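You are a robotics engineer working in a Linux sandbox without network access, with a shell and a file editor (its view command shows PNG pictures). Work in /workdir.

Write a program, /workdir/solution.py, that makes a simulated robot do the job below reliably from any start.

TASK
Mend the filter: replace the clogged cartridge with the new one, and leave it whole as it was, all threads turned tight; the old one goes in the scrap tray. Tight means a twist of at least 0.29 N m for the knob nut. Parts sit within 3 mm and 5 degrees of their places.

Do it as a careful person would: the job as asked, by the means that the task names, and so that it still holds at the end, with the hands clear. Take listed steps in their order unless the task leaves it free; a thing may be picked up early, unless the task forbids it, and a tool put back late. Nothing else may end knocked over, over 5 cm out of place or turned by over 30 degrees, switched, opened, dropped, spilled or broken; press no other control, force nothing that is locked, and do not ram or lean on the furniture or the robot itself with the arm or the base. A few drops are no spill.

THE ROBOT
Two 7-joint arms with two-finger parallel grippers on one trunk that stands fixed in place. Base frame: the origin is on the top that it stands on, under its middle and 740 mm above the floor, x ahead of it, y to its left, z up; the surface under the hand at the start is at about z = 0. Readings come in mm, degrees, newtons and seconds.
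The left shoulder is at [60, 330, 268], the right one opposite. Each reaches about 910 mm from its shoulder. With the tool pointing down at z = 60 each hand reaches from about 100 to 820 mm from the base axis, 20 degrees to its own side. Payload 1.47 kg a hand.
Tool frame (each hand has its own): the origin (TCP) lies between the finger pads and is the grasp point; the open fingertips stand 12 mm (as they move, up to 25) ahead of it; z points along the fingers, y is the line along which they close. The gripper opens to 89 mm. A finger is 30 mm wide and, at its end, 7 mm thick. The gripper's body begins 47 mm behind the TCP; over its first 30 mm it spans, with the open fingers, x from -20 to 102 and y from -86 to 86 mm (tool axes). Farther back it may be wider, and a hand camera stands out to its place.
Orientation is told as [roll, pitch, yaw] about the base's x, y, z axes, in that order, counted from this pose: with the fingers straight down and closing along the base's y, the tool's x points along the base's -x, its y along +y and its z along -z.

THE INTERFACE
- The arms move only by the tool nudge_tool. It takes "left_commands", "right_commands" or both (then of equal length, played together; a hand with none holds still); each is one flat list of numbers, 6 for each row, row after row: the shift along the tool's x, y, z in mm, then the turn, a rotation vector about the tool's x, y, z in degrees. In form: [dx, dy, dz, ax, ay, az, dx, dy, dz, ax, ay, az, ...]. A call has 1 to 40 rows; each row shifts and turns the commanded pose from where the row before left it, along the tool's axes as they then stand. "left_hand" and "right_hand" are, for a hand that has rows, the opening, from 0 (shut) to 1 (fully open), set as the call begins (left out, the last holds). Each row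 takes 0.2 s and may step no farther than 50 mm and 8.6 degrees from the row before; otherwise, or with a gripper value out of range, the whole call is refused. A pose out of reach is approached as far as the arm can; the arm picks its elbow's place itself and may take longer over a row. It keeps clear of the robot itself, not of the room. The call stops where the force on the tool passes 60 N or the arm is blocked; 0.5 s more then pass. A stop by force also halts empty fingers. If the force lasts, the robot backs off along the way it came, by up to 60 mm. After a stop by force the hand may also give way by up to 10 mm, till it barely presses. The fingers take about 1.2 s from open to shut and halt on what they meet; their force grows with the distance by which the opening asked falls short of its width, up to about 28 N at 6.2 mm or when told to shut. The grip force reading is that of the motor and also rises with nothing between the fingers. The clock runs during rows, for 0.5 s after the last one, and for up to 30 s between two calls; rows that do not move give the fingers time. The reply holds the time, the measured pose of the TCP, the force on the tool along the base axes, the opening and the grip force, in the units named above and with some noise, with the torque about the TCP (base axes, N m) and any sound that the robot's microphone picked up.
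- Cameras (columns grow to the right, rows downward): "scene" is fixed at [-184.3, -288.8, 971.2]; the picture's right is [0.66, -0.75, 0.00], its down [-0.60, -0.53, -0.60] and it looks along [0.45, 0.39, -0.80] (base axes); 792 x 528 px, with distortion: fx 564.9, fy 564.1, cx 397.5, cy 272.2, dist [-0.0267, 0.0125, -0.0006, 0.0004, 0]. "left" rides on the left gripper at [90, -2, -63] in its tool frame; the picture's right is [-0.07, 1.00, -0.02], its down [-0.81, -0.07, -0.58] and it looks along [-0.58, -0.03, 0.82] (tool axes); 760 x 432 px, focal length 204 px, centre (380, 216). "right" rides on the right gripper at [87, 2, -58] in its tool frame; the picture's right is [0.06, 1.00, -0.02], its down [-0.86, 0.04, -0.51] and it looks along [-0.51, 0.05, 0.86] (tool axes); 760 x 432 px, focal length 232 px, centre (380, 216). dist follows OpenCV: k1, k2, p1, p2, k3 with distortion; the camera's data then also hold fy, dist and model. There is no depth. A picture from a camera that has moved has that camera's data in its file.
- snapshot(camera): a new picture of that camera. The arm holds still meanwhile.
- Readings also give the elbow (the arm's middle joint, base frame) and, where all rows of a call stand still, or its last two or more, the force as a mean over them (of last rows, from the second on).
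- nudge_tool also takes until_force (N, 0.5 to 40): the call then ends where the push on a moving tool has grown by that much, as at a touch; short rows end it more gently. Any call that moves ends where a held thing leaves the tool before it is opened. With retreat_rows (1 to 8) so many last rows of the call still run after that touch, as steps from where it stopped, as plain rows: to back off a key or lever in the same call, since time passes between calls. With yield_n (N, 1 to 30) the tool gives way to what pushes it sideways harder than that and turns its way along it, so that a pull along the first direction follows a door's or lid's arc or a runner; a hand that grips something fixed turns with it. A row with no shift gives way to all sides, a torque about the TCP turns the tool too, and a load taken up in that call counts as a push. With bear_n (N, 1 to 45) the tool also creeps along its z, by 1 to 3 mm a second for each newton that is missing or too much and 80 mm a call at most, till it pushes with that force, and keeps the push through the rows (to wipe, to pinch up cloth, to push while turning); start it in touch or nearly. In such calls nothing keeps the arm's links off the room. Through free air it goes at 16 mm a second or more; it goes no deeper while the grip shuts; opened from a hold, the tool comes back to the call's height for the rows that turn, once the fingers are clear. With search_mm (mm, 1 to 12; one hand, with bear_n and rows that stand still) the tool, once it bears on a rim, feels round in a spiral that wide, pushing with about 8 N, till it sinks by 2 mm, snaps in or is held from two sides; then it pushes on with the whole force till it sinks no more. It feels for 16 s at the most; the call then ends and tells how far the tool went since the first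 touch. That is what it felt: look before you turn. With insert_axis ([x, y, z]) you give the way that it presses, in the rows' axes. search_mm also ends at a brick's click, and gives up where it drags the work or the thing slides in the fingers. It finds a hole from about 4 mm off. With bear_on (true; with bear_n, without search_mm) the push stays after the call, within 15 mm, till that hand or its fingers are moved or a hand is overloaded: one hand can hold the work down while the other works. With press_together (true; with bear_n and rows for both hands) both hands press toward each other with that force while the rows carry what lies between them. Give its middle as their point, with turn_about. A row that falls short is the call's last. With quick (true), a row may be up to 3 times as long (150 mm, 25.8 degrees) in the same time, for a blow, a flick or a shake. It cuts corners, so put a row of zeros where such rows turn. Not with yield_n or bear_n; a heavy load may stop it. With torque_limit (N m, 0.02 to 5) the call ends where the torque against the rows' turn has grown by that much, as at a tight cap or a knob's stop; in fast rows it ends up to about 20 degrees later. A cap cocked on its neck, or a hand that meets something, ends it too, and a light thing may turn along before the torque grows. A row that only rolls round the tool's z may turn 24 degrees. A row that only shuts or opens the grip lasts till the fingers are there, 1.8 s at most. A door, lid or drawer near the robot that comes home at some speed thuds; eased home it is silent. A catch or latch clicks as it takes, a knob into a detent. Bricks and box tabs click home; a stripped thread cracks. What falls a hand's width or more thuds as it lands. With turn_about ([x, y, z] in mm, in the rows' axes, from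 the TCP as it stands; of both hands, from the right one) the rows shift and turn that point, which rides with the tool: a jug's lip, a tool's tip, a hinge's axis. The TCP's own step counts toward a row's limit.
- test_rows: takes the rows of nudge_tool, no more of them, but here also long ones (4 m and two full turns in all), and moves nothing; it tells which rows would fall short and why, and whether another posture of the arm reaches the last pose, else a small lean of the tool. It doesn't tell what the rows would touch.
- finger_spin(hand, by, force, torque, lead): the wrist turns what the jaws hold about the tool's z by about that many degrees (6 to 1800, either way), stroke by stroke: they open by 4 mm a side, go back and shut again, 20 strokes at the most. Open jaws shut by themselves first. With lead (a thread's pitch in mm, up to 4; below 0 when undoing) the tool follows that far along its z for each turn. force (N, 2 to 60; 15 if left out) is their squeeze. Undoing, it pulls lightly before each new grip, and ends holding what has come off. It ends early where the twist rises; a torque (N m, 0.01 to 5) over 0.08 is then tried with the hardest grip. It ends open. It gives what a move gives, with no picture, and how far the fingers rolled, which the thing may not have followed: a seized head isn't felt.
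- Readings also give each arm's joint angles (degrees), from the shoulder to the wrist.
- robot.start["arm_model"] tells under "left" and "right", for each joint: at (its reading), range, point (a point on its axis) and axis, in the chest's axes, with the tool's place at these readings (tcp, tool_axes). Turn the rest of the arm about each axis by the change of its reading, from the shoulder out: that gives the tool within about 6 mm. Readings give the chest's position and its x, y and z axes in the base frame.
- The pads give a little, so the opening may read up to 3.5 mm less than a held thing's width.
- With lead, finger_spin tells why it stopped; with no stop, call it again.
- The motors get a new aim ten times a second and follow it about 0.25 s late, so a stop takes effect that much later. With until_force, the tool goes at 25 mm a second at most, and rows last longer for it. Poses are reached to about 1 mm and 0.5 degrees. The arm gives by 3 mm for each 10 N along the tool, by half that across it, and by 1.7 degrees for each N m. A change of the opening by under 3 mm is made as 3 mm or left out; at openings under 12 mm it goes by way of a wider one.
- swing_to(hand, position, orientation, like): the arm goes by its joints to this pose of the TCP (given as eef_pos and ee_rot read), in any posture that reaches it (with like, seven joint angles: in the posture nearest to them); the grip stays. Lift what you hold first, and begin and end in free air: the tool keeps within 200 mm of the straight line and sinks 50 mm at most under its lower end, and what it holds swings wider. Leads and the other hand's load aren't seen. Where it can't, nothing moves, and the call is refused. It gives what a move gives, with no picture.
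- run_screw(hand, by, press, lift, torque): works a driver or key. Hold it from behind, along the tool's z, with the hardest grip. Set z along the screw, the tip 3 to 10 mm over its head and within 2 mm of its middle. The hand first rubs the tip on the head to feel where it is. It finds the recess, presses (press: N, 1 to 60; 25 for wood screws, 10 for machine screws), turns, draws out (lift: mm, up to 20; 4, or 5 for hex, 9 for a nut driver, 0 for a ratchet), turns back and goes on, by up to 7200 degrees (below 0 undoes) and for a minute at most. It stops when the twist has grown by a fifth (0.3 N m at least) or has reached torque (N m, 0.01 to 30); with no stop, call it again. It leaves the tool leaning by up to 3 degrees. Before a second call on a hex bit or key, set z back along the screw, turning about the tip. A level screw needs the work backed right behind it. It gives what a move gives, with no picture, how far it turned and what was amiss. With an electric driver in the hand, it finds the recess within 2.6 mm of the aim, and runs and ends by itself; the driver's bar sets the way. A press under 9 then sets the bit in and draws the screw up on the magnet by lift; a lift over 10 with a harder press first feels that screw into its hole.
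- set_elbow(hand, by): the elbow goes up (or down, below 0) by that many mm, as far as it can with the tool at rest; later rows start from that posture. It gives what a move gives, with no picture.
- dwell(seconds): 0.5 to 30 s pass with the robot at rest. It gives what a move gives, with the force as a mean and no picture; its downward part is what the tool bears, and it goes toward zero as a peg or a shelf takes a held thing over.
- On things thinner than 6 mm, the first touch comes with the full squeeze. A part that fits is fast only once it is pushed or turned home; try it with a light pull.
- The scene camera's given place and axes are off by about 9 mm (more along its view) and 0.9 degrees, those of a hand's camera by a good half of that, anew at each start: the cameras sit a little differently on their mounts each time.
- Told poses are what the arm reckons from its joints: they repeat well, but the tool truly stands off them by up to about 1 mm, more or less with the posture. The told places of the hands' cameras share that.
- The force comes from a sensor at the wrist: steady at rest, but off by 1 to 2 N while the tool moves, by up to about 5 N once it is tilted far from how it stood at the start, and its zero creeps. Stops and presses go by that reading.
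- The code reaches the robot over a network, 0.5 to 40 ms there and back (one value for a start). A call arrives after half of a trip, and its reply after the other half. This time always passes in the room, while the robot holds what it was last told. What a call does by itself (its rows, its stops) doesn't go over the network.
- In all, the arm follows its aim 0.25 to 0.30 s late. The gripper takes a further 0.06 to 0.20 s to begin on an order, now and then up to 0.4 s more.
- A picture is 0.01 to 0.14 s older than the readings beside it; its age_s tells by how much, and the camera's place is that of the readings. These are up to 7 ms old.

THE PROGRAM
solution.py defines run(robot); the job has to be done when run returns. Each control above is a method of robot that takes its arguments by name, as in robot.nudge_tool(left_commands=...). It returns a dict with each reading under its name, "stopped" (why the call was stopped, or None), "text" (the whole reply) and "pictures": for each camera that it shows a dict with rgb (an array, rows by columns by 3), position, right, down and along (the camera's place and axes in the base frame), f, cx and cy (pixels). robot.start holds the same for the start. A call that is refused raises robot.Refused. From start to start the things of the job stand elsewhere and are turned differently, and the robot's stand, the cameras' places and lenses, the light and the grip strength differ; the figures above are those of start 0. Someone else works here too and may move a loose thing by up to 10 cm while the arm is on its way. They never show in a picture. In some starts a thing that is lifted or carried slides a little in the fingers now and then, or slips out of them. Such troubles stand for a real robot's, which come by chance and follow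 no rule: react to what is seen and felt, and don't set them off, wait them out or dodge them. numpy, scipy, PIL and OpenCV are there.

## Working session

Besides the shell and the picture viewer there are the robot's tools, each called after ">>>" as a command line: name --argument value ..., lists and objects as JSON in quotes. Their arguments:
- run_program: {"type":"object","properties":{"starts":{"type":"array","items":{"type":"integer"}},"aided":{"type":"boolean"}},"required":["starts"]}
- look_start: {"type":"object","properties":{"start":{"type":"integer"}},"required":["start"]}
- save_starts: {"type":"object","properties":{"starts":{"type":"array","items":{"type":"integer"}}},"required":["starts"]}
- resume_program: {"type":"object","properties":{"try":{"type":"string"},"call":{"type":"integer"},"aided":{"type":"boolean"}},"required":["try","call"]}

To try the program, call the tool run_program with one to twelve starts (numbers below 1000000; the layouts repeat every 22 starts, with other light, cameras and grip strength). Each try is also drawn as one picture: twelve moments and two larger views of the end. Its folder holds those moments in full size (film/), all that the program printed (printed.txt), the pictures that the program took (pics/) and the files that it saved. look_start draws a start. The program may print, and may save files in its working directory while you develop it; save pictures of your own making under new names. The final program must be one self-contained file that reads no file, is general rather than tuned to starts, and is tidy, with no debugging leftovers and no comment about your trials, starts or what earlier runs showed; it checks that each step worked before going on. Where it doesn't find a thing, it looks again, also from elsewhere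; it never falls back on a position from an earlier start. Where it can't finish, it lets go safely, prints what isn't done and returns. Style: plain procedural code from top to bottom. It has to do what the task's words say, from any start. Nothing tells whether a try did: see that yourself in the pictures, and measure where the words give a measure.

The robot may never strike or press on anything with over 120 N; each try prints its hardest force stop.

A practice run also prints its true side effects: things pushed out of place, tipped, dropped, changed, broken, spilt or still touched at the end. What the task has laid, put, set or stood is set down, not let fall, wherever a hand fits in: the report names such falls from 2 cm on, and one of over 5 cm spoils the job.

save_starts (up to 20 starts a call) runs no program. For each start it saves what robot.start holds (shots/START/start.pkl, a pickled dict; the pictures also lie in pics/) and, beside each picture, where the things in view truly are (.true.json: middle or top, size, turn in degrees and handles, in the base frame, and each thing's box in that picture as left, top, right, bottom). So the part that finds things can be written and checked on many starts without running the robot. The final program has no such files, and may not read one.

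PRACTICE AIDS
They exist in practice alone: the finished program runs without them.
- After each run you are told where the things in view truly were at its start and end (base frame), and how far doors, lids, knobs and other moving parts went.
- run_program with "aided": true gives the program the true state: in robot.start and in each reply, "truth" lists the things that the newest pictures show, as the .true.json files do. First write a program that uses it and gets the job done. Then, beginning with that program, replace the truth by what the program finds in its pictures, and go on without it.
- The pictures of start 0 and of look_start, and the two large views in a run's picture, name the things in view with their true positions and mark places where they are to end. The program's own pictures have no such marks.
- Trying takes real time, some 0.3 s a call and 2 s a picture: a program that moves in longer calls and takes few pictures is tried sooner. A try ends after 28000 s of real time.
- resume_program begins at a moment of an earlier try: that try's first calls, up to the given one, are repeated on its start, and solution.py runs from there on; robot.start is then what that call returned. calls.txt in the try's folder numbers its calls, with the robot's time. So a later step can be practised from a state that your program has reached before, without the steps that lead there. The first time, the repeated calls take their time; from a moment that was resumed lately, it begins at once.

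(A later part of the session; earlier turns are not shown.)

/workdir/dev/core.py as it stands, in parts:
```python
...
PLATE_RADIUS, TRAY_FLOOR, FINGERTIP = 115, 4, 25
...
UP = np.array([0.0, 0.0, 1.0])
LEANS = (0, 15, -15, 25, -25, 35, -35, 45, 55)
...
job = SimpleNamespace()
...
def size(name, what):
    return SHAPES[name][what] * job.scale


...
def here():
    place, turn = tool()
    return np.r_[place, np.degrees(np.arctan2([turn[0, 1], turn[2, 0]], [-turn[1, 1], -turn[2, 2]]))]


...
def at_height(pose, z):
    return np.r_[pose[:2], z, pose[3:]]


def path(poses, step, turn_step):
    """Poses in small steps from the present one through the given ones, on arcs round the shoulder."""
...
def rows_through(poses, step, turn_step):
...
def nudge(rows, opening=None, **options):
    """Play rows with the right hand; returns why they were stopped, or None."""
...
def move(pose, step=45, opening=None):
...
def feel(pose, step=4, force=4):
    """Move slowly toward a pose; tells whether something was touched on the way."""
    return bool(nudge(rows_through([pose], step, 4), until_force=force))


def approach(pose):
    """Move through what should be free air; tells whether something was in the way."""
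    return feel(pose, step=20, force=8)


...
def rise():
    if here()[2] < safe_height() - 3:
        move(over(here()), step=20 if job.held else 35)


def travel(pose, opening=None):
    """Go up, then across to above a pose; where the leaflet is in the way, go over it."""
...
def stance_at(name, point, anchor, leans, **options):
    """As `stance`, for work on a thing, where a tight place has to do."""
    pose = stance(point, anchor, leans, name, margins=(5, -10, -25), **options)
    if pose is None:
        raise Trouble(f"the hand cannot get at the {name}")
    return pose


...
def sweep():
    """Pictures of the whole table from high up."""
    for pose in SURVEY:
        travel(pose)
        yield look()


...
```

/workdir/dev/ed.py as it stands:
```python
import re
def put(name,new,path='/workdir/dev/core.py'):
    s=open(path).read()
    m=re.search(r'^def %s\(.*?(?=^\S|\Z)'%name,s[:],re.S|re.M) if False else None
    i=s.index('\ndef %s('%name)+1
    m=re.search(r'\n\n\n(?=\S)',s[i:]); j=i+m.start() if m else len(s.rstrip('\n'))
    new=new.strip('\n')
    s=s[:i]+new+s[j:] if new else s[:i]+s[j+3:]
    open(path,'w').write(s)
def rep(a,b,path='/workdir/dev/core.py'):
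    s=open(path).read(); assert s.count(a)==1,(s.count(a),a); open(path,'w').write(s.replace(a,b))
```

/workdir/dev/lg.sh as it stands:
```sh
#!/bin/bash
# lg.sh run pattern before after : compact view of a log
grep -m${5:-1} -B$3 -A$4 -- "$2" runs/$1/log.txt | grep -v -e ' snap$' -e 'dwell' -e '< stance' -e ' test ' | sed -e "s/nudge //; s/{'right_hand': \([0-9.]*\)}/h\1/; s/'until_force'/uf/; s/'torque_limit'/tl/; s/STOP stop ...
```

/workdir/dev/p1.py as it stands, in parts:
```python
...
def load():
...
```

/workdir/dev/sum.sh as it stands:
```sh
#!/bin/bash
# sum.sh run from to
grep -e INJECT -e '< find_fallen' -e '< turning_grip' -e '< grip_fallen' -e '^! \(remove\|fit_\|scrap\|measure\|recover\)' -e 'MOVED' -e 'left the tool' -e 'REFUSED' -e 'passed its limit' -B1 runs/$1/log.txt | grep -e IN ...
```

>>> run_program --starts '[61,62,63,64,65,66,67,68,69,70,71,72]' --aided true

```text
start 61: the program ran to its end; ended at 407 s after 268 calls; force stops 0; side effects: none; picture: runs/026_start61/film.png
truly, at the start (base frame, mm): filter housing middle [306.0, -35.0, 73.0], turned -140.0 degrees; new cartridge middle [271.0, 164.0, 39.0], turned 14.0 degrees; filter cover middle [306.0, -35.0, 101.0], turned -140.0 degrees; knob nut middle [306.0, -35.0, 145.0], turned -140.0 degrees; clogged cartridge middle [306.0, -35.0, 64.0], turned -140.0 degrees; tray top [291.0, -239.0, 3.0], turned -88.0 degrees; scrap tray middle [291.0, -239.0, 17.0], turned -88.0 degrees; leaflet middle [588.0, 208.0, 131.0], turned -88.0 degrees
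truly, at the end (base frame, mm): filter housing middle [306.0, -35.0, 73.0], turned -140.0 degrees; new cartridge middle [306.0, -36.0, 64.0], turned -2.0 degrees; filter cover middle [306.0, -35.0, 101.0], turned -140.0 degrees; knob nut middle [306.0, -35.0, 145.0], turned -59.0 degrees; clogged cartridge middle [291.0, -237.0, 44.0], turned -168.0 degrees; tray top [291.0, -239.0, 3.0], turned -88.0 degrees; scrap tray middle [291.0, -239.0, 17.0], turned -88.0 degrees
The filter is mended.
t 407.2 calls 268 scale 0.930 table -0.1

start 62: the program ran to its end; ended at 1317 s after 856 calls; force stops 0; side effects: rf cover is still touched; picture: runs/026_start62/film.png
truly, at the start (base frame, mm): filter housing middle [280.0, -54.0, 66.0], turned -84.0 degrees; new cartridge middle [162.0, 285.0, 32.0], turned -5.0 degrees; filter cover middle [280.0, -54.0, 95.0], turned -84.0 degrees; knob nut middle [280.0, -54.0, 141.0], turned 55.0 degrees; clogged cartridge middle [280.0, -54.0, 57.0], turned -84.0 degrees; tray top [258.0, -261.0, -6.0], turned -84.0 degrees; leaflet middle [524.0, 170.0, 123.0], turned -104.0 degrees; scrap tray middle [258.0, -261.0, 9.0], turned -84.0 degrees
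truly, at the end (base frame, mm): filter housing middle [280.0, -54.0, 66.0], turned -84.0 degrees; new cartridge middle [280.0, -53.0, 57.0], turned 59.0 degrees; filter cover middle [304.0, -191.0, 367.0], turned 98.0 degrees; knob nut middle [255.0, 151.0, 2.0], turned 113.0 degrees; clogged cartridge middle [283.0, -308.0, 36.0], turned -112.0 degrees; tray top [260.0, -262.0, -6.0], turned -83.0 degrees; scrap tray middle [260.0, -262.0, 9.0], turned -83.0 degrees
Trying to put the cover back: the cover slipped out of the fingers.
Trying to put the cover back: the cover slipped out of the fingers.
Trying to put the cover back: the cover is not to be seen.
Trying to put the cover back: the cover is not to be seen.
Trying to put the cover back: the cover is not to be seen.
Trying to put the cover back: the cover is not to be seen.
Not done: put the cover back; screw the knob nut on tight
t 1316.9 calls 856 scale 0.957 table -10.1

start 63: the program ran to its end; ended at 1141 s after 1252 calls; force stops 0; side effects: none; picture: runs/026_start63/film.png
truly, at the start (base frame, mm): filter housing middle [142.0, -49.0, 76.0], turned -118.0 degrees; new cartridge middle [331.0, -153.0, 41.0], turned -109.0 degrees; filter cover middle [142.0, -49.0, 106.0], turned -118.0 degrees; knob nut middle [142.0, -49.0, 152.0], turned -12.0 degrees; clogged cartridge middle [142.0, -49.0, 66.0], turned -118.0 degrees; leaflet middle [486.0, 170.0, 131.0], turned -102.0 degrees; wiring chart middle [884.0, -415.0, 171.0], turned 85.0 degrees
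truly, at the end (base frame, mm): filter housing middle [142.0, -49.0, 76.0], turned -118.0 degrees; new cartridge middle [142.0, -49.0, 66.0], turned -114.0 degrees; filter cover middle [142.0, -48.0, 106.0], turned -4.0 degrees; knob nut middle [142.0, -49.0, 151.0], turned -77.0 degrees; clogged cartridge middle [206.0, -361.0, 45.0], turned -159.0 degrees; scrap tray middle [204.0, -361.0, 15.0], turned -95.0 degrees
Trying to take the knob nut off: the knob nut slipped out of the fingers.
Trying to put the cover back: the cover slipped out of the fingers.
Trying to put the cover back: the cover cannot be stood up.
Trying to put the cover back: the cover slipped out of the fingers.
The filter is mended.
t 1141.1 calls 1252 scale 0.973 table -0.8

start 64: the program ran to its end; ended at 398 s after 259 calls; force stops 0; side effects: none; picture: runs/026_start64/film.png
truly, at the start (base frame, mm): filter housing middle [215.0, -62.0, 71.0], turned -140.0 degrees; new cartridge middle [213.0, 193.0, 35.0], turned -79.0 degrees; filter cover middle [215.0, -62.0, 102.0], turned -140.0 degrees; knob nut middle [215.0, -62.0, 148.0], turned -140.0 degrees; clogged cartridge middle [215.0, -62.0, 61.0], turned -140.0 degrees; tray top [207.0, -379.0, -5.0], turned -92.0 degrees; leaflet middle [570.0, 108.0, 123.0], turned -112.0 degrees; scrap tray middle [207.0, -379.0, 9.0], turned -92.0 degrees
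truly, at the end (base frame, mm): filter housing middle [212.0, -63.0, 71.0], turned -142.0 degrees; new cartridge middle [212.0, -63.0, 61.0], turned -93.0 degrees; filter cover middle [213.0, -63.0, 102.0], turned -141.0 degrees; knob nut middle [212.0, -63.0, 148.0], turned 80.0 degrees; clogged cartridge middle [209.0, -377.0, 39.0], turned 141.0 degrees; tray top [207.0, -379.0, -5.0], turned -92.0 degrees
The filter is mended.
t 397.6 calls 259 scale 1.007 table -10.2

start 65: the program ran to its end; ended at 466 s after 297 calls; force stops 0; side effects: none; picture: runs/026_start65/film.png
truly, at the start (base frame, mm): filter housing middle [245.0, 47.0, 72.0], turned -167.0 degrees; new cartridge middle [217.0, 301.0, 38.0], turned 16.0 degrees; filter cover middle [245.0, 47.0, 101.0], turned -167.0 degrees; knob nut middle [245.0, 47.0, 145.0], turned -167.0 degrees; clogged cartridge middle [245.0, 47.0, 62.0], turned -167.0 degrees; tray top [241.0, -214.0, 0.0], turned -90.0 degrees; leaflet middle [569.0, 146.0, 129.0], turned -94.0 degrees
truly, at the end (base frame, mm): filter housing middle [245.0, 48.0, 72.0], turned -167.0 degrees; new cartridge middle [245.0, 48.0, 62.0], turned 46.0 degrees; filter cover middle [245.0, 47.0, 101.0], turned -170.0 degrees; knob nut middle [245.0, 48.0, 145.0], turned 79.0 degrees; clogged cartridge middle [273.0, -239.0, 26.0], turned -180.0 degrees; tray top [241.0, -215.0, 0.0], turned -90.0 degrees; scrap tray middle [241.0, -215.0, 14.0], turned -90.0 degrees
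Trying to put the clogged cartridge in the scrap tray: the clogged cartridge slipped out of the fingers.
The filter is mended.
t 465.6 calls 297 scale 0.945 table -3.6

start 66: the program ran to its end; ended at 393 s after 263 calls; force stops 0; side effects: none; picture: runs/026_start66/film.png
truly, at the start (base frame, mm): filter housing middle [163.0, 69.0, 74.0], turned -71.0 degrees; new cartridge middle [308.0, 149.0, 41.0], turned -78.0 degrees; filter cover middle [163.0, 69.0, 102.0], turned -71.0 degrees; knob nut middle [163.0, 69.0, 146.0], turned 73.0 degrees; clogged cartridge middle [163.0, 69.0, 65.0], turned -71.0 degrees; tray top [266.0, -178.0, 4.0], turned -82.0 degrees; leaflet middle [579.0, 371.0, 132.0], turned -87.0 degrees; scrap tray middle [266.0, -178.0, 17.0], turned -82.0 degrees
truly, at the end (base frame, mm): filter housing middle [163.0, 69.0, 74.0], turned -71.0 degrees; new cartridge middle [163.0, 69.0, 65.0], turned -55.0 degrees; filter cover middle [163.0, 69.0, 102.0], turned -71.0 degrees; knob nut middle [163.0, 69.0, 146.0], turned -30.0 degrees; clogged cartridge middle [267.0, -177.0, 45.0], turned -109.0 degrees; scrap tray middle [266.0, -178.0, 17.0], turned -82.0 degrees
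The filter is mended.
t 393.4 calls 263 scale 0.934 table -0.3

start 67: the program ran to its end; ended at 400 s after 253 calls; force stops 0; side effects: none; picture: runs/026_start67/film.png
truly, at the start (base frame, mm): filter housing middle [213.0, 128.0, 73.0], turned -94.0 degrees; new cartridge middle [212.0, 271.0, 39.0], turned 93.0 degrees; filter cover middle [213.0, 128.0, 101.0], turned -94.0 degrees; knob nut middle [213.0, 128.0, 146.0], turned 55.0 degrees; clogged cartridge middle [213.0, 128.0, 63.0], turned -94.0 degrees; tray top [260.0, -184.0, 2.0], turned -85.0 degrees; leaflet middle [456.0, 217.0, 130.0], turned -91.0 degrees; scrap tray middle [260.0, -184.0, 15.0], turned -85.0 degrees
truly, at the end (base frame, mm): filter housing middle [213.0, 127.0, 73.0], turned -96.0 degrees; new cartridge middle [212.0, 127.0, 63.0], turned 148.0 degrees; filter cover middle [213.0, 127.0, 101.0], turned -32.0 degrees; knob nut middle [213.0, 127.0, 145.0], turned -69.0 degrees; clogged cartridge middle [260.0, -184.0, 43.0], turned -133.0 degrees; tray top [261.0, -183.0, 2.0], turned -85.0 degrees; scrap tray middle [261.0, -183.0, 15.0], turned -85.0 degrees
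The filter is mended.
t 400.1 calls 253 scale 0.934 table -0.6

start 68: the program ran to its end; ended at 412 s after 263 calls; force stops 0; side effects: none; picture: runs/026_start68/film.png
truly, at the start (base frame, mm): filter housing middle [242.0, -23.0, 69.0], turned -138.0 degrees; new cartridge middle [161.0, 140.0, 34.0], turned -130.0 degrees; filter cover middle [242.0, -23.0, 100.0], turned -138.0 degrees; knob nut middle [242.0, -23.0, 147.0], turned -56.0 degrees; clogged cartridge middle [242.0, -23.0, 60.0], turned -138.0 degrees; tray top [323.0, -219.0, -6.0], turned -92.0 degrees; scrap tray middle [323.0, -219.0, 9.0], turned -92.0 degrees; leaflet middle [532.0, 331.0, 123.0], turned -93.0 degrees
truly, at the end (base frame, mm): filter housing middle [241.0, -24.0, 69.0], turned -144.0 degrees; new cartridge middle [242.0, -24.0, 60.0], turned -154.0 degrees; filter cover middle [242.0, -24.0, 100.0], turned -144.0 degrees; knob nut middle [241.0, -24.0, 146.0], turned -130.0 degrees; clogged cartridge middle [323.0, -218.0, 38.0], turned -174.0 degrees; tray top [323.0, -219.0, -6.0], turned -92.0 degrees; scrap tray middle [323.0, -219.0, 9.0], turned -92.0 degrees
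The filter is mended.
t 412.1 calls 263 scale 1.000 table -9.9

start 69: the program ran to its end; ended at 394 s after 255 calls; force stops 0; side effects: none; picture: runs/026_start69/film.png
truly, at the start (base frame, mm): filter housing middle [280.0, -111.0, 69.0], turned -142.0 degrees; new cartridge middle [194.0, 305.0, 35.0], turned 58.0 degrees; filter cover middle [280.0, -111.0, 98.0], turned -142.0 degrees; knob nut middle [280.0, -111.0, 143.0], turned 80.0 degrees; clogged cartridge middle [280.0, -111.0, 60.0], turned -142.0 degrees; tray top [236.0, -335.0, -2.0], turned -99.0 degrees; scrap tray middle [236.0, -335.0, 13.0], turned -99.0 degrees
truly, at the end (base frame, mm): filter housing middle [280.0, -108.0, 69.0], turned -143.0 degrees; new cartridge middle [280.0, -108.0, 60.0], turned 113.0 degrees; filter cover middle [280.0, -107.0, 98.0], turned -144.0 degrees; knob nut middle [280.0, -108.0, 141.0], turned 74.0 degrees; clogged cartridge middle [237.0, -333.0, 40.0], turned 172.0 degrees; tray top [236.0, -335.0, -2.0], turned -99.0 degrees; scrap tray middle [236.0, -335.0, 13.0], turned -99.0 degrees
The filter is mended.
t 394.3 calls 255 scale 0.936 table -2.7

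start 70: the program ran to its end; ended at 433 s after 276 calls; force stops 0; side effects: none; picture: runs/026_start70/film.png
truly, at the start (base frame, mm): filter housing middle [249.0, -29.0, 70.0], turned -83.0 degrees; new cartridge middle [238.0, 133.0, 34.0], turned 18.0 degrees; filter cover middle [249.0, -29.0, 100.0], turned -83.0 degrees; knob nut middle [249.0, -29.0, 147.0], turned 89.0 degrees; clogged cartridge middle [249.0, -29.0, 60.0], turned -83.0 degrees; tray top [281.0, -292.0, -6.0], turned -83.0 degrees; scrap tray middle [281.0, -292.0, 7.0], turned -83.0 degrees; leaflet middle [561.0, 252.0, 123.0], turned -85.0 degrees
truly, at the end (base frame, mm): filter housing middle [250.0, -29.0, 70.0], turned -90.0 degrees; new cartridge middle [249.0, -29.0, 60.0], turned 30.0 degrees; filter cover middle [250.0, -29.0, 100.0], turned -90.0 degrees; knob nut middle [250.0, -29.0, 146.0], turned -166.0 degrees; clogged cartridge middle [284.0, -291.0, 38.0], turned -131.0 degrees; tray top [282.0, -292.0, -6.0], turned -83.0 degrees; scrap tray middle [282.0, -292.0, 7.0], turned -83.0 degrees
The filter is mended.
t 432.7 calls 276 scale 0.998 table -9.4

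start 71: the program ran to its end; ended at 408 s after 265 calls; force stops 0; side effects: none; picture: runs/026_start71/film.png
truly, at the start (base frame, mm): filter housing middle [348.0, 95.0, 74.0], turned -147.0 degrees; new cartridge middle [191.0, 145.0, 40.0], turned -68.0 degrees; filter cover middle [348.0, 95.0, 104.0], turned -147.0 degrees; knob nut middle [348.0, 95.0, 149.0], turned -172.0 degrees; clogged cartridge middle [348.0, 95.0, 65.0], turned -147.0 degrees; tray top [302.0, -153.0, 2.0], turned -87.0 degrees; leaflet middle [592.0, 377.0, 130.0], turned -77.0 degrees; scrap tray middle [302.0, -153.0, 15.0], turned -87.0 degrees
truly, at the end (base frame, mm): filter housing middle [348.0, 96.0, 74.0], turned -147.0 degrees; new cartridge middle [348.0, 95.0, 65.0], turned -87.0 degrees; filter cover middle [348.0, 95.0, 104.0], turned -150.0 degrees; knob nut middle [348.0, 96.0, 148.0], turned -169.0 degrees; clogged cartridge middle [303.0, -152.0, 44.0], turned -166.0 degrees; tray top [302.0, -153.0, 2.0], turned -87.0 degrees; scrap tray middle [302.0, -153.0, 15.0], turned -87.0 degrees
The filter is mended.
t 407.8 calls 265 scale 0.964 table -0.4

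start 72: the program ran to its end; ended at 415 s after 269 calls; force stops 0; side effects: none; picture: runs/026_start72/film.png
truly, at the start (base frame, mm): filter housing middle [301.0, -112.0, 71.0], turned -35.0 degrees; new cartridge middle [222.0, 76.0, 36.0], turned -3.0 degrees; filter cover middle [301.0, -112.0, 100.0], turned -35.0 degrees; knob nut middle [301.0, -112.0, 144.0], turned -35.0 degrees; clogged cartridge middle [301.0, -112.0, 61.0], turned -35.0 degrees; tray top [251.0, -337.0, -2.0], turned -88.0 degrees; leaflet middle [565.0, 128.0, 127.0], turned -90.0 degrees; scrap tray middle [251.0, -337.0, 11.0], turned -88.0 degrees
truly, at the end (base frame, mm): filter housing middle [301.0, -112.0, 71.0], turned -36.0 degrees; new cartridge middle [301.0, -112.0, 61.0], turned -28.0 degrees; filter cover middle [301.0, -112.0, 100.0], turned -35.0 degrees; knob nut middle [301.0, -112.0, 144.0], turned 40.0 degrees; clogged cartridge middle [250.0, -336.0, 40.0], turned -79.0 degrees; scrap tray middle [251.0, -337.0, 11.0], turned -88.0 degrees
The filter is mended.
t 415.5 calls 269 scale 0.955 table -6.6
```

```bash
cd /workdir; dev/sum.sh 026_start62 1 8;  W=230 dev/lg.sh 026_start62 '< grip_fallen' 4 16 3 | grep -v "test \|stance"
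```

```text
 {clogged [280 -308 36] -112 tilt 0} ! fit_cover Trouble('the cover slipped out of the fingers') {filter cover [232 -232 31] -171 tilt 96} 
fit 49 [232 -234 31 95 102] grip [232 -234 39 102 0 1 95] {clogged [283 -308 36] -113 tilt 0} {scrap tray [261 -261 9] -84 tilt 0} True {filter cover [467 -149 27] 38 tilt 96} 
fit 46 [466 -147 27 95 306] grip [469 -151 34 306 -35 1 0] True ! recover Trouble('the cover slipped out of the fingers') {filter cover [485 -170 23] 4 tilt 180} 
fit 67 [486 -169 29 180 0] grip [489 -171 36 -24 -30 1 95] False 
fit 66 [486 -171 29 180 0] grip [489 -173 36 -24 -30 1 95] False {filter cover [537 -93 25] 0 tilt 167} {filter cover [541 -87 23] 0 tilt 180} ! recover Trouble('the cover is not to be seen') ! recove
fit 69 [542 -86 29 180 0] grip [541 -88 36 -93 -20 1 180] False {filter cover [540 -96 26] 0 tilt 166} {filter cover [542 -88 23] 0 tilt 180} {filter cover [538 -101 25] 1 tilt 173} {filter cover [540
fit 67 [540 -96 29 180 0] grip [539 -100 36 -94 -30 1 95] False {filter cover [543 -108 34] 5 tilt 180} {filter cover [543 -107 362] 5 tilt 180} {filter cover [304 -190 369] 98 tilt 155} {filter cover
fit 26 [550 -71 29 137 300] {filter cover [303 -191 367] 98 tilt 155} {filter cover [284 131 370] 98 tilt 153} {filter cover [426 -4 375] 127 tilt 141} {filter cover [317 226 334] 156 tilt 141} {filte

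#253 t413 [232.5 -233.8 39.6] rot[0.2 -0.1 -77.8] F[-0.3 0.0 0.0] Tz0.03 o88.8 {uf: 4}
MOVED clogged [280.0 -308.0 36.0] -112.0 -> [283.0 -308.0 36.0] -113.0  seen at #254
MOVED scrap tray [258.0 -261.0 9.0] -84.0 -> [261.0 -261.0 9.0] -84.0  seen at #254
#254 t415 [234.2 -233.2 45.1] rot[-1.0 0.1 -78.0] F[-0.7 1.2 18.3] Tz-0.12 o71.1 h0.0
< grip_fallen cover [232.0 -234.0 39.6 102.0 0.0] -> True 
> set_down  -10.10
#255 t418 [229.6 -233.9 213.0] rot[1.0 -0.1 -78.0] F[0.0 0.0 -0.9] Tz0.02 o71.1  IN [1.0 -0.6 14.0] tilt 96 yaw -169.0
#257 t418 [229.1 -234.7 217.3] rot[0.2 0.0 -78.0] F[-0.1 0.0 -1.1] Tz0.02 o71.1  IN [0.7 0.0 13.3] tilt 96 yaw -169.0
#258 t423 [466.2 -149.7 216.6] rot[0.0 0.1 129.0] F[-0.1 0.1 -1.1] Tz0.02 o71.1  IN [0.7 -0.4 13.6] tilt 95 yaw 38.0
#259 t430 [464.5 -150.3 56.5] rot[0.0 0.1 129.1] F[-0.3 0.1 -0.9] Tz0.02 o71.1 {uf: 8} IN [0.8 0.1 13.5] tilt 95 yaw 38.0
#260 t432 [464.7 -150.7 40.8] rot[0.1 0.0 129.2] F[-1.0 -0.2 0.6] Tz0.04 o71.1 {uf: 4} IN [0.4 -0.1 13.8] tilt 96 yaw 38.0 STOP 8 force
> release
MOVED filter cover [465.0 -151.0 27.0] 38.0 -> [467.0 -149.0 27.0] 38.0 tilt 96 seen at #261
#261 t433 [464.7 -149.8 40.7] rot[0.1 0.0 129.2] F[-0.2 0.1 -0.2] Tz0.03 o88.5 h1.0
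#262 t435 [464.2 -150.3 192.1] rot[0.0 0.0 129.1] F[-0.2 0.1 -0.5] Tz0.01 o88.5 
#263 t436 [464.5 -150.1 191.8] rot[0.1 0.0 129.1] F[-0.2 0.0 -0.4] Tz0.01 o88.5 h1.0
#264 t437 [464.8 -150.6 400.6] rot[0.0 0.0 129.2] F[0.0 0.1 -0.1] Tz0.01 o88.5 
#265 t439 swing [280.7 -189.8 399.7] rot[0.1 10.1 -180.0] F[0.1 0.1 0.0] Tz0.02 o88.5 {'hand': 'right'}
#267 t440 [417.5 -170.8 218.1] rot[0.2 29.8 -155.8] F[0.1 -0.2 0.6] Tz0.03 o88.5 
--
#286 t467 [469.7 -150.8 192.2] rot[0.2 -35.0 126.4] F[0.4 -0.6 0.1] Tz0.01 o88.5 h1.0
#287 t472 [469.0 -151.1 73.3] rot[-0.1 -35.2 125.9] F[0.0 -0.5 0.3] Tz0.00 o88.5 {uf: 8}
#288 t475 [470.1 -151.4 34.9] rot[-0.1 -35.1 125.9] F[0.2 -0.5 0.5] Tz0.01 o88.5 {uf: 4}
#289 t477 [470.4 -151.8 34.8] rot[0.1 -34.8 125.7] F[0.3 -0.5 0.7] Tz0.01 o72.0 h0.0
< grip_fallen cover [469.2 -151.1 34.2 306.0 -35.0] -> True 
> set_down  -10.10
#290 t479 [469.2 -151.8 155.7] rot[0.1 -34.9 125.7] F[-0.1 -0.4 0.0] Tz-0.01 o5.3  IN [88.7 3.0 96.2] tilt 166 yaw 11.0 STOP 7 the held thing left the tool; the comma
! set_down Trouble('the cover slipped out of the fingers')
! turn_over Trouble('the cover slipped out of the fingers')
! find_again Trouble('the cover slipped out of the fingers')
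! recover Trouble('the cover slipped out of the fingers')
> recover
MOVED filter cover [477.0 -168.0 26.0] 11.0 -> [485.0 -170.0 23.0] 4.0 tilt 180 seen at #291
#291 t480 [469.0 -151.7 191.8] rot[0.1 -34.9 125.7] F[0.2 -0.5 0.0] Tz0.00 o0.0 
> find_again cover
#292 t482 [469.2 -151.8 191.7] rot[0.1 -34.9 125.7] F[0.2 -0.3 0.1] Tz0.02 o88.8 h1.0
#293 t483 [468.0 -152.2 400.2] rot[0.1 -34.7 125.6] F[0.0 -0.4 -0.3] Tz0.00 o88.8 
#294 t485 swing [280.9 -189.7 399.8] rot[0.1 10.2 -179.9] F[0.0 0.0 0.1] Tz0.01 o88.8 {'hand': 'right'}
#296 t487 [226.7 -114.9 194.4] rot[-0.2 8.0 -127.9] F[0.1 -0.3 0.1] Tz0.02 o88.8 
--
#322 t522 [489.9 -171.3 75.7] rot[-0.1 -30.2 155.5] F[-0.1 -0.3 -0.3] Tz-0.01 o88.8 {uf: 8}
#323 t525 [491.0 -171.3 37.3] rot[0.2 -29.5 155.4] F[-0.1 -0.6 -0.3] Tz-0.03 o88.8 {uf: 4}
#324 t527 [490.9 -171.7 37.7] rot[0.2 -29.5 155.4] F[-0.2 -0.6 -0.1] Tz-0.02 o78.1 h0.0
#325 t528 [490.9 -171.7 37.6] rot[0.2 -29.5 155.4] F[-0.2 -0.3 -0.4] Tz-0.01 o88.8 h1.0
< grip_fallen cover [489.8 -171.5 36.1 -24.4 -30.0] -> False 
> drag_out cover [486.2 -169.8 29.1]
#326 t529 [490.2 -171.6 191.4] rot[0.2 -29.5 155.3] F[-0.4 -0.3 -0.8] Tz-0.01 o88.8 
#328 t531 [487.3 -164.6 191.0] rot[-0.4 0.1 -173.6] F[-0.3 0.1 -0.4] Tz0.02 o0.0 h0.0
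#329 t535 [487.0 -165.5 113.2] rot[0.1 0.1 -173.7] F[-0.2 0.0 -0.1] Tz0.02 o0.0 {uf: 8}
#330 t538 [487.3 -165.4 55.4] rot[0.1 -0.2 -174.0] F[0.1 -0.1 -0.1] Tz0.01 o0.0 {uf: 4}
#331 t539 [486.5 -165.6 75.8] rot[0.1 -0.1 -174.0] F[-0.1 -0.1 -0.4] Tz0.02 o0.0 
#332 t541 [486.8 -165.5 75.8] rot[0.1 -0.1 -174.0] F[0.0 -0.2 -0.3] Tz0.01 o88.8 h1.0
#333 t543 [487.4 -167.1 399.5] rot[0.0 -0.2 -174.0] F[-0.1 -0.1 -0.3] Tz0.02 o88.8 
#334 t545 swing [280.0 -189.9 399.4] rot[-0.1 10.0 179.9] F[0.3 0.1 0.2] Tz0.03 o88.8 {'hand': 'right'}
#336 t547 [438.9 -188.3 217.9] rot[0.0 29.6 -159.5] F[0.3 -0.3 0.7] Tz0.03 o88.8 
#339 t551 [448.5 -255.4 201.8] rot[-0.3 -10.2 66.0] F[0.1 0.2 0.0] Tz0.02 o88.8 
```

View /workdir/runs/026_start62/film.png

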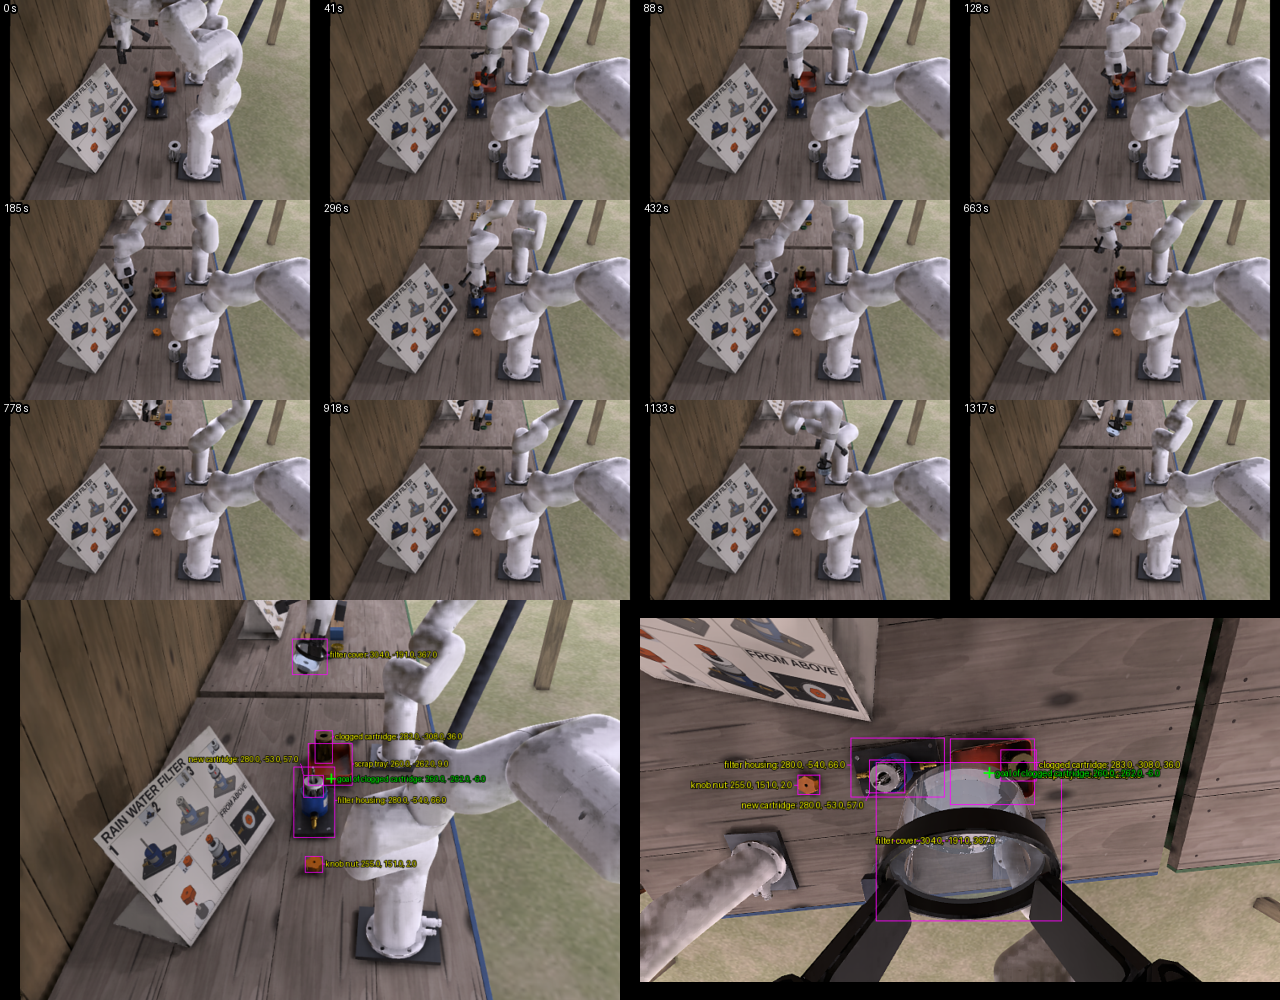

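```bash
cd /workdir; dev/sum.sh 026_start63 1 20; grep -h "turning_grip cover.* 180 " runs/02[01]_*/log.txt | cut -c1-140 | head; W=200 dev/lg.sh 026_start63 '> drag_out cover' 0 400 1 | grep -v "test \|stance" | head -12
```

```text
! remove_nut Trouble('the nut slipped out of the fingers') {nut [231 118 10] 14 tilt 0} 
fit 67 [231 117 16 0 0] ! fit_cover Trouble('the cover slipped out of the fingers') {filter cover [330 336 32] -33 tilt 180} 
fit 65 [330 336 39 180 0] grip [327 329 43 67 60 -1 95] False {filter cover [329 309 32] -27 tilt 179} 
fit 67 [330 308 39 180 0] grip [327 301 43 67 60 -1 95] False {filter cover [327 312 32] -26 tilt 180} 
fit 64 [328 310 39 180 0] grip [325 303 43 67 60 -1 95] False {filter cover [325 314 32] -26 tilt 180} 
fit 63 [326 312 39 180 0] grip [323 305 43 67 60 -1 95] False {filter cover [323 316 32] -27 tilt 180} 
fit 64 [323 315 39 180 0] grip [320 308 43 67 60 -1 95] False {filter cover [319 316 32] -29 tilt 180} 
fit 66 [320 315 39 180 0] grip [321 311 46 -67 -30 1 95] False ! recover Trouble('the cover cannot be stood up') 
fit 66 [320 315 39 180 0] grip [321 311 46 -67 -30 1 95] False {filter cover [322 311 32] -28 tilt 180} 
fit 66 [322 310 39 180 0] grip [319 303 43 67 60 -1 95] False {filter cover [320 314 32] -27 tilt 180} 
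fit 64 [320 312 39 180 0] grip [321 308 46 -67 -30 1 95] False {filter cover [332 318 32] -4 tilt 179} 
fit 65 [332 317 39 180 0] grip [329 310 43 67 60 -1 95] False {filter cover [331 306 42] -2 tilt 172} {filter cover [331 307 331] -2 tilt 172} {filter cover [269 -191 360] -69 tilt 167} {filter cover 
fit 64 [265 -234 26 0 0] ! fit_cover Trouble('the cover slipped out of the fingers') 
fit 60 [234 -239 26 0 0] 

< turning_grip cover [195.0 124.0 37.8] 180 0 -> [197.9 126.8 44.8 43.4 -30.0 1.0 95.0] 
< turning_grip cover [200.0 124.0 37.8] 180 0 -> [202.9 126.7 44.8 42.9 -30.0 1.0 95.0] 
< turning_grip cover [200.0 124.0 37.8] 180 0 -> [202.9 126.7 44.8 42.9 -30.0 1.0 95.0] 
< turning_grip cover [196.0 122.0 37.8] 180 0 -> [198.9 124.7 44.8 43.3 -30.0 1.0 95.0] 
< turning_grip cover [194.0 122.0 37.8] 180 0 -> [196.9 124.8 44.8 43.5 -30.0 1.0 95.0] 
< turning_grip cover [198.0 122.0 37.8] 180 0 -> [200.9 124.7 44.8 43.0 -30.0 1.0 95.0] 
< turning_grip cover [197.0 122.0 37.8] 180 0 -> [199.9 124.7 44.8 43.1 -30.0 1.0 95.0] 
< turning_grip cover [194.0 123.0 37.8] 180 0 -> [196.9 125.8 44.8 43.5 -30.0 1.0 95.0] 
< turning_grip cover [190.0 123.0 37.8] 180 0 -> [192.9 125.8 44.8 44.0 -30.0 1.0 95.0] 
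< turning_grip cover [194.0 124.0 37.8] 180 0 -> [196.9 126.8 44.8 43.6 -30.0 1.0 95.0] 
> drag_out cover [330.0 336.0 39.1]
#329 t425 [327.1 328.9 203.1] rot[0.0 59.7 -112.3] F[-1.6 -1.5 -0.5] Tz-0.15 o88.8 
#350 t427 [332.3 332.0 204.1] rot[-0.1 15.0 -112.4] F[0.0 0.0 -0.5] Tz0.00 o0.0 h0.0
#351 t430 [333.1 331.9 123.5] rot[-0.1 15.0 -112.4] F[0.0 -0.1 -0.3] Tz0.00 o0.0 {uf: 8}
#352 t434 [332.7 331.7 63.9] rot[-0.1 15.1 -112.4] F[0.0 -0.2 -0.2] Tz0.01 o0.0 {uf: 4}
#353 t435 [332.7 331.1 83.7] rot[-0.1 15.1 -112.4] F[-0.5 0.2 -0.2] Tz-0.02 o0.0 
MOVED filter cover [330.0 336.0 32.0] -33.0 -> [329.0 309.0 32.0] -27.0 tilt 179 seen at #354
#354 t437 [332.1 331.8 84.4] rot[-0.1 15.1 -112.4] F[-0.1 -0.2 -0.3] Tz-0.02 o88.8 h1.0
#355 t439 [330.7 331.6 346.9] rot[0.2 15.2 -112.3] F[0.2 -1.0 -0.1] Tz0.01 o88.8  | right hand out of reach, approached as far as the arm can: row 7 (row 7: the arm is stretched; short by 13.0 m
#356 t442 swing [279.9 -190.6 399.8] rot[-0.1 10.0 179.7] F[0.2 0.7 -0.9] Tz-0.03 o88.8 {'hand': 'right'}
#358 t446 [309.2 289.6 225.7] rot[-0.1 29.8 -111.9] F[-1.0 -0.6 -0.6] Tz-0.06 o88.8 
#361 t450 [388.1 261.1 211.2] rot[-0.2 -10.0 127.8] F[0.1 -0.1 -0.3] Tz0.01 o88.8 
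```

View /workdir/runs/026_start63/film.png

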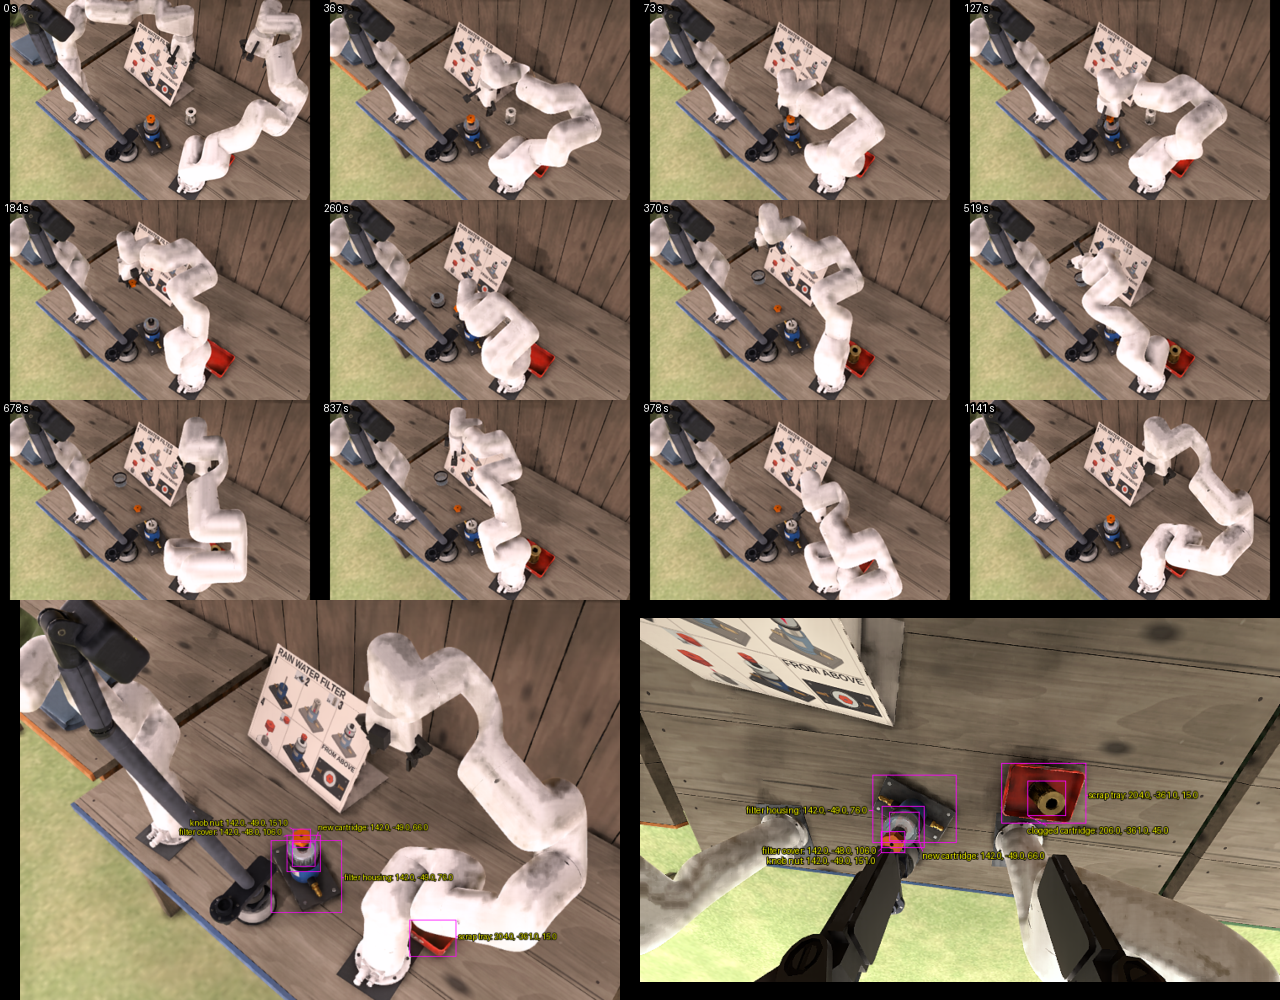

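```bash
cd /workdir; W=130 dev/lg.sh 026_start63 '< grip_fallen' 4 0 4 | grep -v "test \|stance\|MOVED"; grep -l "turning_grip cover.* 180 0 " runs/0[12]*/log.txt; grep -h -B3 "< grip_fallen cover.*False" runs/026_start6[23]/log.txt runs/020_*/log.txt | grep "right_hand': 0.0" | grep -o " o[0-9.]* " | tr '\n' ' '; python3 - <<'E'
import pickle
for run,a,b in(('026_start62',305,322),('026_start63',280,326)):
    R=pickle.load(open(f'runs/{run}/rec.pkl','rb'))
    print([ (r['n'],r['stack'][-2]) for r in R if a<r['n']<b])
E
```

```text
#325 t417 [327.7 330.5 82.1] rot[-0.3 60.4 -112.2] F[-1.6 -1.4 0.4] Tz-0.15 o88.8 {uf: 8}
#326 t420 [328.0 329.5 43.9] rot[0.0 59.8 -111.9] F[-1.9 -1.0 0.2] Tz-0.21 o88.8 {uf: 4}
#327 t422 [327.5 329.5 44.1] rot[0.1 59.8 -112.3] F[-1.8 -1.4 0.4] Tz-0.18 o80.3 h0.0
#328 t423 [327.5 329.5 44.0] rot[0.1 59.8 -112.3] F[-1.7 -1.0 0.0] Tz-0.20 o88.8 h1.0
< grip_fallen cover [327.4 329.6 43.1 67.9 60.0] -> False 
--
#420 t465 [327.2 301.2 82.3] rot[0.1 60.0 -112.9] F[-1.8 -1.8 0.0] Tz-0.16 o88.8 {uf: 8}
#421 t467 [327.1 301.0 43.2] rot[0.1 60.0 -112.9] F[-1.9 -1.1 -0.2] Tz-0.21 o88.8 {uf: 4}
#422 t469 [327.0 300.9 43.5] rot[-0.3 59.7 -113.3] F[-2.3 -2.0 2.6] Tz-0.23 o80.3 h0.0
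#423 t470 [327.0 300.9 42.3] rot[-0.3 59.7 -113.3] F[-1.6 -1.3 0.0] Tz-0.15 o88.8 h1.0
< grip_fallen cover [327.3 301.6 43.1 67.1 60.0] -> False 
--
#489 t512 [325.7 303.6 83.4] rot[0.4 60.1 -112.2] F[-2.2 -1.5 0.2] Tz-0.24 o88.8 {uf: 8}
#490 t515 [325.6 303.9 42.4] rot[-0.5 60.3 -113.4] F[-1.9 -1.3 0.0] Tz-0.19 o88.8 {uf: 4}
#491 t516 [325.3 304.0 42.7] rot[-0.2 60.2 -113.1] F[-2.2 -1.9 0.5] Tz-0.17 o80.3 h0.0
#492 t518 [325.4 303.9 42.7] rot[-0.1 60.2 -113.1] F[-2.0 -1.8 0.3] Tz-0.19 o88.8 h1.0
< grip_fallen cover [325.3 303.6 43.1 67.3 60.0] -> False 
--
#558 t563 [323.5 306.7 83.8] rot[0.3 60.1 -112.1] F[-2.2 -1.6 0.4] Tz-0.22 o88.8 {uf: 8}
#559 t565 [323.4 305.3 42.6] rot[0.3 60.2 -112.1] F[-2.1 -1.3 0.8] Tz-0.22 o88.8 {uf: 4}
#560 t567 [323.0 305.6 42.8] rot[0.1 60.0 -112.5] F[-2.8 -1.6 0.8] Tz-0.22 o80.0 h0.0
#561 t568 [323.0 305.6 42.8] rot[0.1 60.0 -112.5] F[-2.3 -1.5 0.5] Tz-0.23 o88.8 h1.0
< grip_fallen cover [323.3 305.6 43.1 67.5 60.0] -> False 
runs/020_start23/log.txt
runs/026_start62/log.txt
runs/026_start63/log.txt
 o78.1   o78.1   o78.1   o78.1   o80.3   o80.3   o80.3   o80.0   o80.3   o80.0   o80.0   o80.0   o80.0   o80.3  [(306, 'find_fallen'), (309, 'find_fallen'), (314, 'find_fallen'), (317, 'find_fallen')]
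[(289, 'find_fallen'), (305, 'find_fallen')]
```

```bash
cd /workdir; grep -n "def grip_fallen" -A32 dev/core.py
```

```text
878:def grip_fallen(name, pose):
879-    """Take a fallen part across its axis; tells whether it is held."""
880-    width = 2 * BODIES[name][1][0] * job.scale
881-    travel(pose, width + 20)
882-    if approach(at_height(pose, pose[2] + 40)) or feel(pose):
883-        if here()[2] > pose[2] + 7:
884-            return False
885-        move(at_height(pose, here()[2] + 2))
886-    jaws(0)
887-    if abs(job.reading["right_opening"] - width - 1) > 4:
888-        jaws(width + 20)
889-        return False
890-    job.held = name
891-    return True
892-
893-
894-def drag_out(name, waist):
895-    """Press the shut fingertips on a part that is hemmed in and draw it toward the open table near the filter."""
896-    rise()
897-    ends = waist + [40 * direction(90, yaw) for yaw in range(0, 360, 20)]
898-    way = ends[np.argmax(2 * clearance(ends, posts(name)) - [apart(end, job.top[CUP]) for end in ends])] - waist
899-    half = waist[2] - job.table
900-    pose = stance_at(name, waist - way / 8 + half * UP, FINGERTIP * UP, LEANS)
901-    travel(pose, 0)
902-    if not approach(at_height(pose, pose[2] + 20)) and feel(at_height(pose, pose[2] - half)):
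903-        nudge(rows_through([here()] * 3 + [here() + np.r_[way, 0, 0]], 3, 4), bear_n=6)
904-    move(at_height(here(), here()[2] + 20))
905-
906-
907-def turn_over(name, waist, tilt, yaw):
908-    """Tip a fallen part with the hand and set it on a bare spot, with room for the next turn if it needs one."""
909-    pose, way, goal = turning_grip(name, waist, tilt, yaw)
910-    if pose is None or not grip_fallen(name, pose):
```

```bash
cd /workdir; python3 - <<'E'
import sys; sys.path.insert(0,'dev')
from ed import *
rep('''    if abs(job.reading["right_opening"] - width - 1) > 4:
''','''    if not width - 3 < job.reading["right_opening"] < 2 * size(name, "radius") + 3:
''')
rep('''    half = waist[2] - job.table
    pose = stance_at(name, waist - way / 8 + half * UP, FINGERTIP * UP, LEANS)
    travel(pose, 0)
    if not approach(at_height(pose, pose[2] + 20)) and feel(at_height(pose, pose[2] - half)):
        nudge(rows_through([here()] * 3 + [here() + np.r_[way, 0, 0]], 3, 4), bear_n=6)
    move(at_height(here(), here()[2] + 20))
''','''    height = 2 * (waist[2] - job.table)
    pose = stance_at(name, at_height(waist - way / 8, job.table + height), FINGERTIP * UP, LEANS)
    travel(pose, 0)
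    if not approach(at_height(pose, pose[2] + 20)) and feel(at_height(pose, pose[2] - height + 12)):
        nudge(rows_through([here()] * 3 + [here() + np.r_[way, 0, 0]], 3, 4), bear_n=6)
    rise()
''')
E
cat > dev/mkres2.py <<'E'
"""One resume build for several runs: picks the saved state by the hand's place."""
import sys,pickle,base64
body=sys.argv[1]; S=[]
for a in sys.argv[2:]:
    run,n=a.split(':'); R=pickle.load(open(f'runs/{run}/rec.pkl','rb')); r=[r for r in R if r['n']==int(n)][0]
    st=r['state']; nm=st['lost']
    if nm: st['top'][nm][:2]=r['truth'][{'cover':'filter cover'}.get(nm,nm)]['centre'][:2]
    S.append((r['tool'][0],st))
s=open('dev/core.py').read()+open('dev/wrap.py').read()+f'''
import base64 as _b
def _run(robot):
    S=_pk.loads(_b.b64decode({base64.b64encode(pickle.dumps(S))!r}))
    rd=robot.dwell(seconds=0.5)
    vars(job).update(min(S,key=lambda s:np.linalg.norm(s[0]-rd['right_eef_pos']))[1],robot=robot,reading=rd)
    job.survey=list(sweep())
'''+''.join('    '+l+'\n' for l in body.split('\n'))
open('solution.py','w').write(s)
E
python3 dev/mkres2.py 'print(attempt(recover) and attempt(fit_cover))' 026_start62:317 026_start63:305
```

```text
(no output)
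```

>>> resume_program --try "026_start62" --call 317 --aided true

```text
start 62: the program crashed; ended at 509 s after 1 calls; force stops 0; side effects: none; picture: runs/027_start62/film.png
truly, at the start (base frame, mm): filter housing middle [280.0, -54.0, 66.0], turned -84.0 degrees; new cartridge middle [162.0, 285.0, 32.0], turned -5.0 degrees; filter cover middle [280.0, -54.0, 95.0], turned -84.0 degrees; knob nut middle [280.0, -54.0, 141.0], turned 55.0 degrees; clogged cartridge middle [280.0, -54.0, 57.0], turned -84.0 degrees; tray top [258.0, -261.0, -6.0], turned -84.0 degrees; leaflet middle [524.0, 170.0, 123.0], turned -104.0 degrees; scrap tray middle [258.0, -261.0, 9.0], turned -84.0 degrees
truly, at the end (base frame, mm): 
Traceback (most recent call last):
  File "solution.py", line 1157, in run
    try: _run(_Proxy(robot))
         ~~~~^^^^^^^^^^^^^^^
  File "solution.py", line 1165, in _run
    rd=robot.dwell(seconds=0.5)
  File "solution.py", line 1125, in w
    nm={'cover':'filter cover'}.get(job.held,job.held)
                                    ^^^^^^^^
AttributeError: 'types.SimpleNamespace' object has no attribute 'held'

During handling of the above exception, another exception occurred:

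Traceback (most recent call last):
  File "solution.py", line 1160, in run
    print('t',job.reading['time_s'],'calls',_N[0],'scale %.3f table %.1f'%(job.scale,job.table))
              ^^^^^^^^^^^
AttributeError: 'types.SimpleNamespace' object has no attribute 'reading'
```

>>> resume_program --try "026_start63" --call 305 --aided true

```text
start 63: the program crashed; ended at 406 s after 1 calls; force stops 0; side effects: none; picture: runs/028_start63/film.png
truly, at the start (base frame, mm): filter housing middle [142.0, -49.0, 76.0], turned -118.0 degrees; new cartridge middle [331.0, -153.0, 41.0], turned -109.0 degrees; filter cover middle [142.0, -49.0, 106.0], turned -118.0 degrees; knob nut middle [142.0, -49.0, 152.0], turned -12.0 degrees; clogged cartridge middle [142.0, -49.0, 66.0], turned -118.0 degrees; leaflet middle [486.0, 170.0, 131.0], turned -102.0 degrees; wiring chart middle [884.0, -415.0, 171.0], turned 85.0 degrees
truly, at the end (base frame, mm): filter housing middle [142.0, -49.0, 76.0], turned -118.0 degrees; new cartridge middle [142.0, -49.0, 66.0], turned -113.0 degrees; filter cover middle [330.0, 336.0, 32.0], turned -33.0 degrees; knob nut middle [231.0, 118.0, 10.0], turned 14.0 degrees; clogged cartridge middle [205.0, -361.0, 45.0], turned -159.0 degrees; tray top [204.0, -360.0, 2.0], turned -95.0 degrees; leaflet middle [486.0, 170.0, 131.0], turned -102.0 degrees
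Traceback (most recent call last):
  File "solution.py", line 1157, in run
    try: _run(_Proxy(robot))
         ~~~~^^^^^^^^^^^^^^^
  File "solution.py", line 1165, in _run
    rd=robot.dwell(seconds=0.5)
  File "solution.py", line 1114, in w
    if q and 'centre' in o and o['name']!={'cover':'filter cover'}.get(job.held,job.held) and (np.linalg.norm(np.subtract(o['centre'],q['centre']))>2.5 or abs((o['yaw']-q['yaw']+180)%360-180)>(1.5 if 'housing' in o['name'] else 400)): _log('  MOVED',o['name'],_f(q['centre']),q['yaw'],'->',_f(o['centre']),o['yaw'],'tilt',o['tilt'],'seen at #%d'%_N[0])
                                                                       ^^^^^^^^
AttributeError: 'types.SimpleNamespace' object has no attribute 'held'

During handling of the above exception, another exception occurred:

Traceback (most recent call last):
  File "solution.py", line 1160, in run
    print('t',job.reading['time_s'],'calls',_N[0],'scale %.3f table %.1f'%(job.scale,job.table))
              ^^^^^^^^^^^
AttributeError: 'types.SimpleNamespace' object has no attribute 'reading'
```

```bash
cd /workdir; sed -i 's/^    rd=robot.dwell/    job.held=None; rd=robot.dwell/' dev/mkres2.py; python3 dev/mkres2.py 'print(attempt(recover) and attempt(fit_cover))' 026_start62:317 026_start63:305; tail -5 solution.py | cut -c1-150
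```

```text
    S=_pk.loads(_b.b64decode(b'gASVIn8AAAAAAABdlCiMFm51bXB5Ll9jb3JlLm11bHRpYXJyYXmUjAxfcmVjb25zdHJ1Y3SUk5SMBW51bXB5lIwHbmRhcnJheZSTlEsAhZRDAWKUh5RSlCh
    job.held=None; rd=robot.dwell(seconds=0.5)
    vars(job).update(min(S,key=lambda s:np.linalg.norm(s[0]-rd['right_eef_pos']))[1],robot=robot,reading=rd)
    job.survey=list(sweep())
    print(attempt(recover) and attempt(fit_cover))
```

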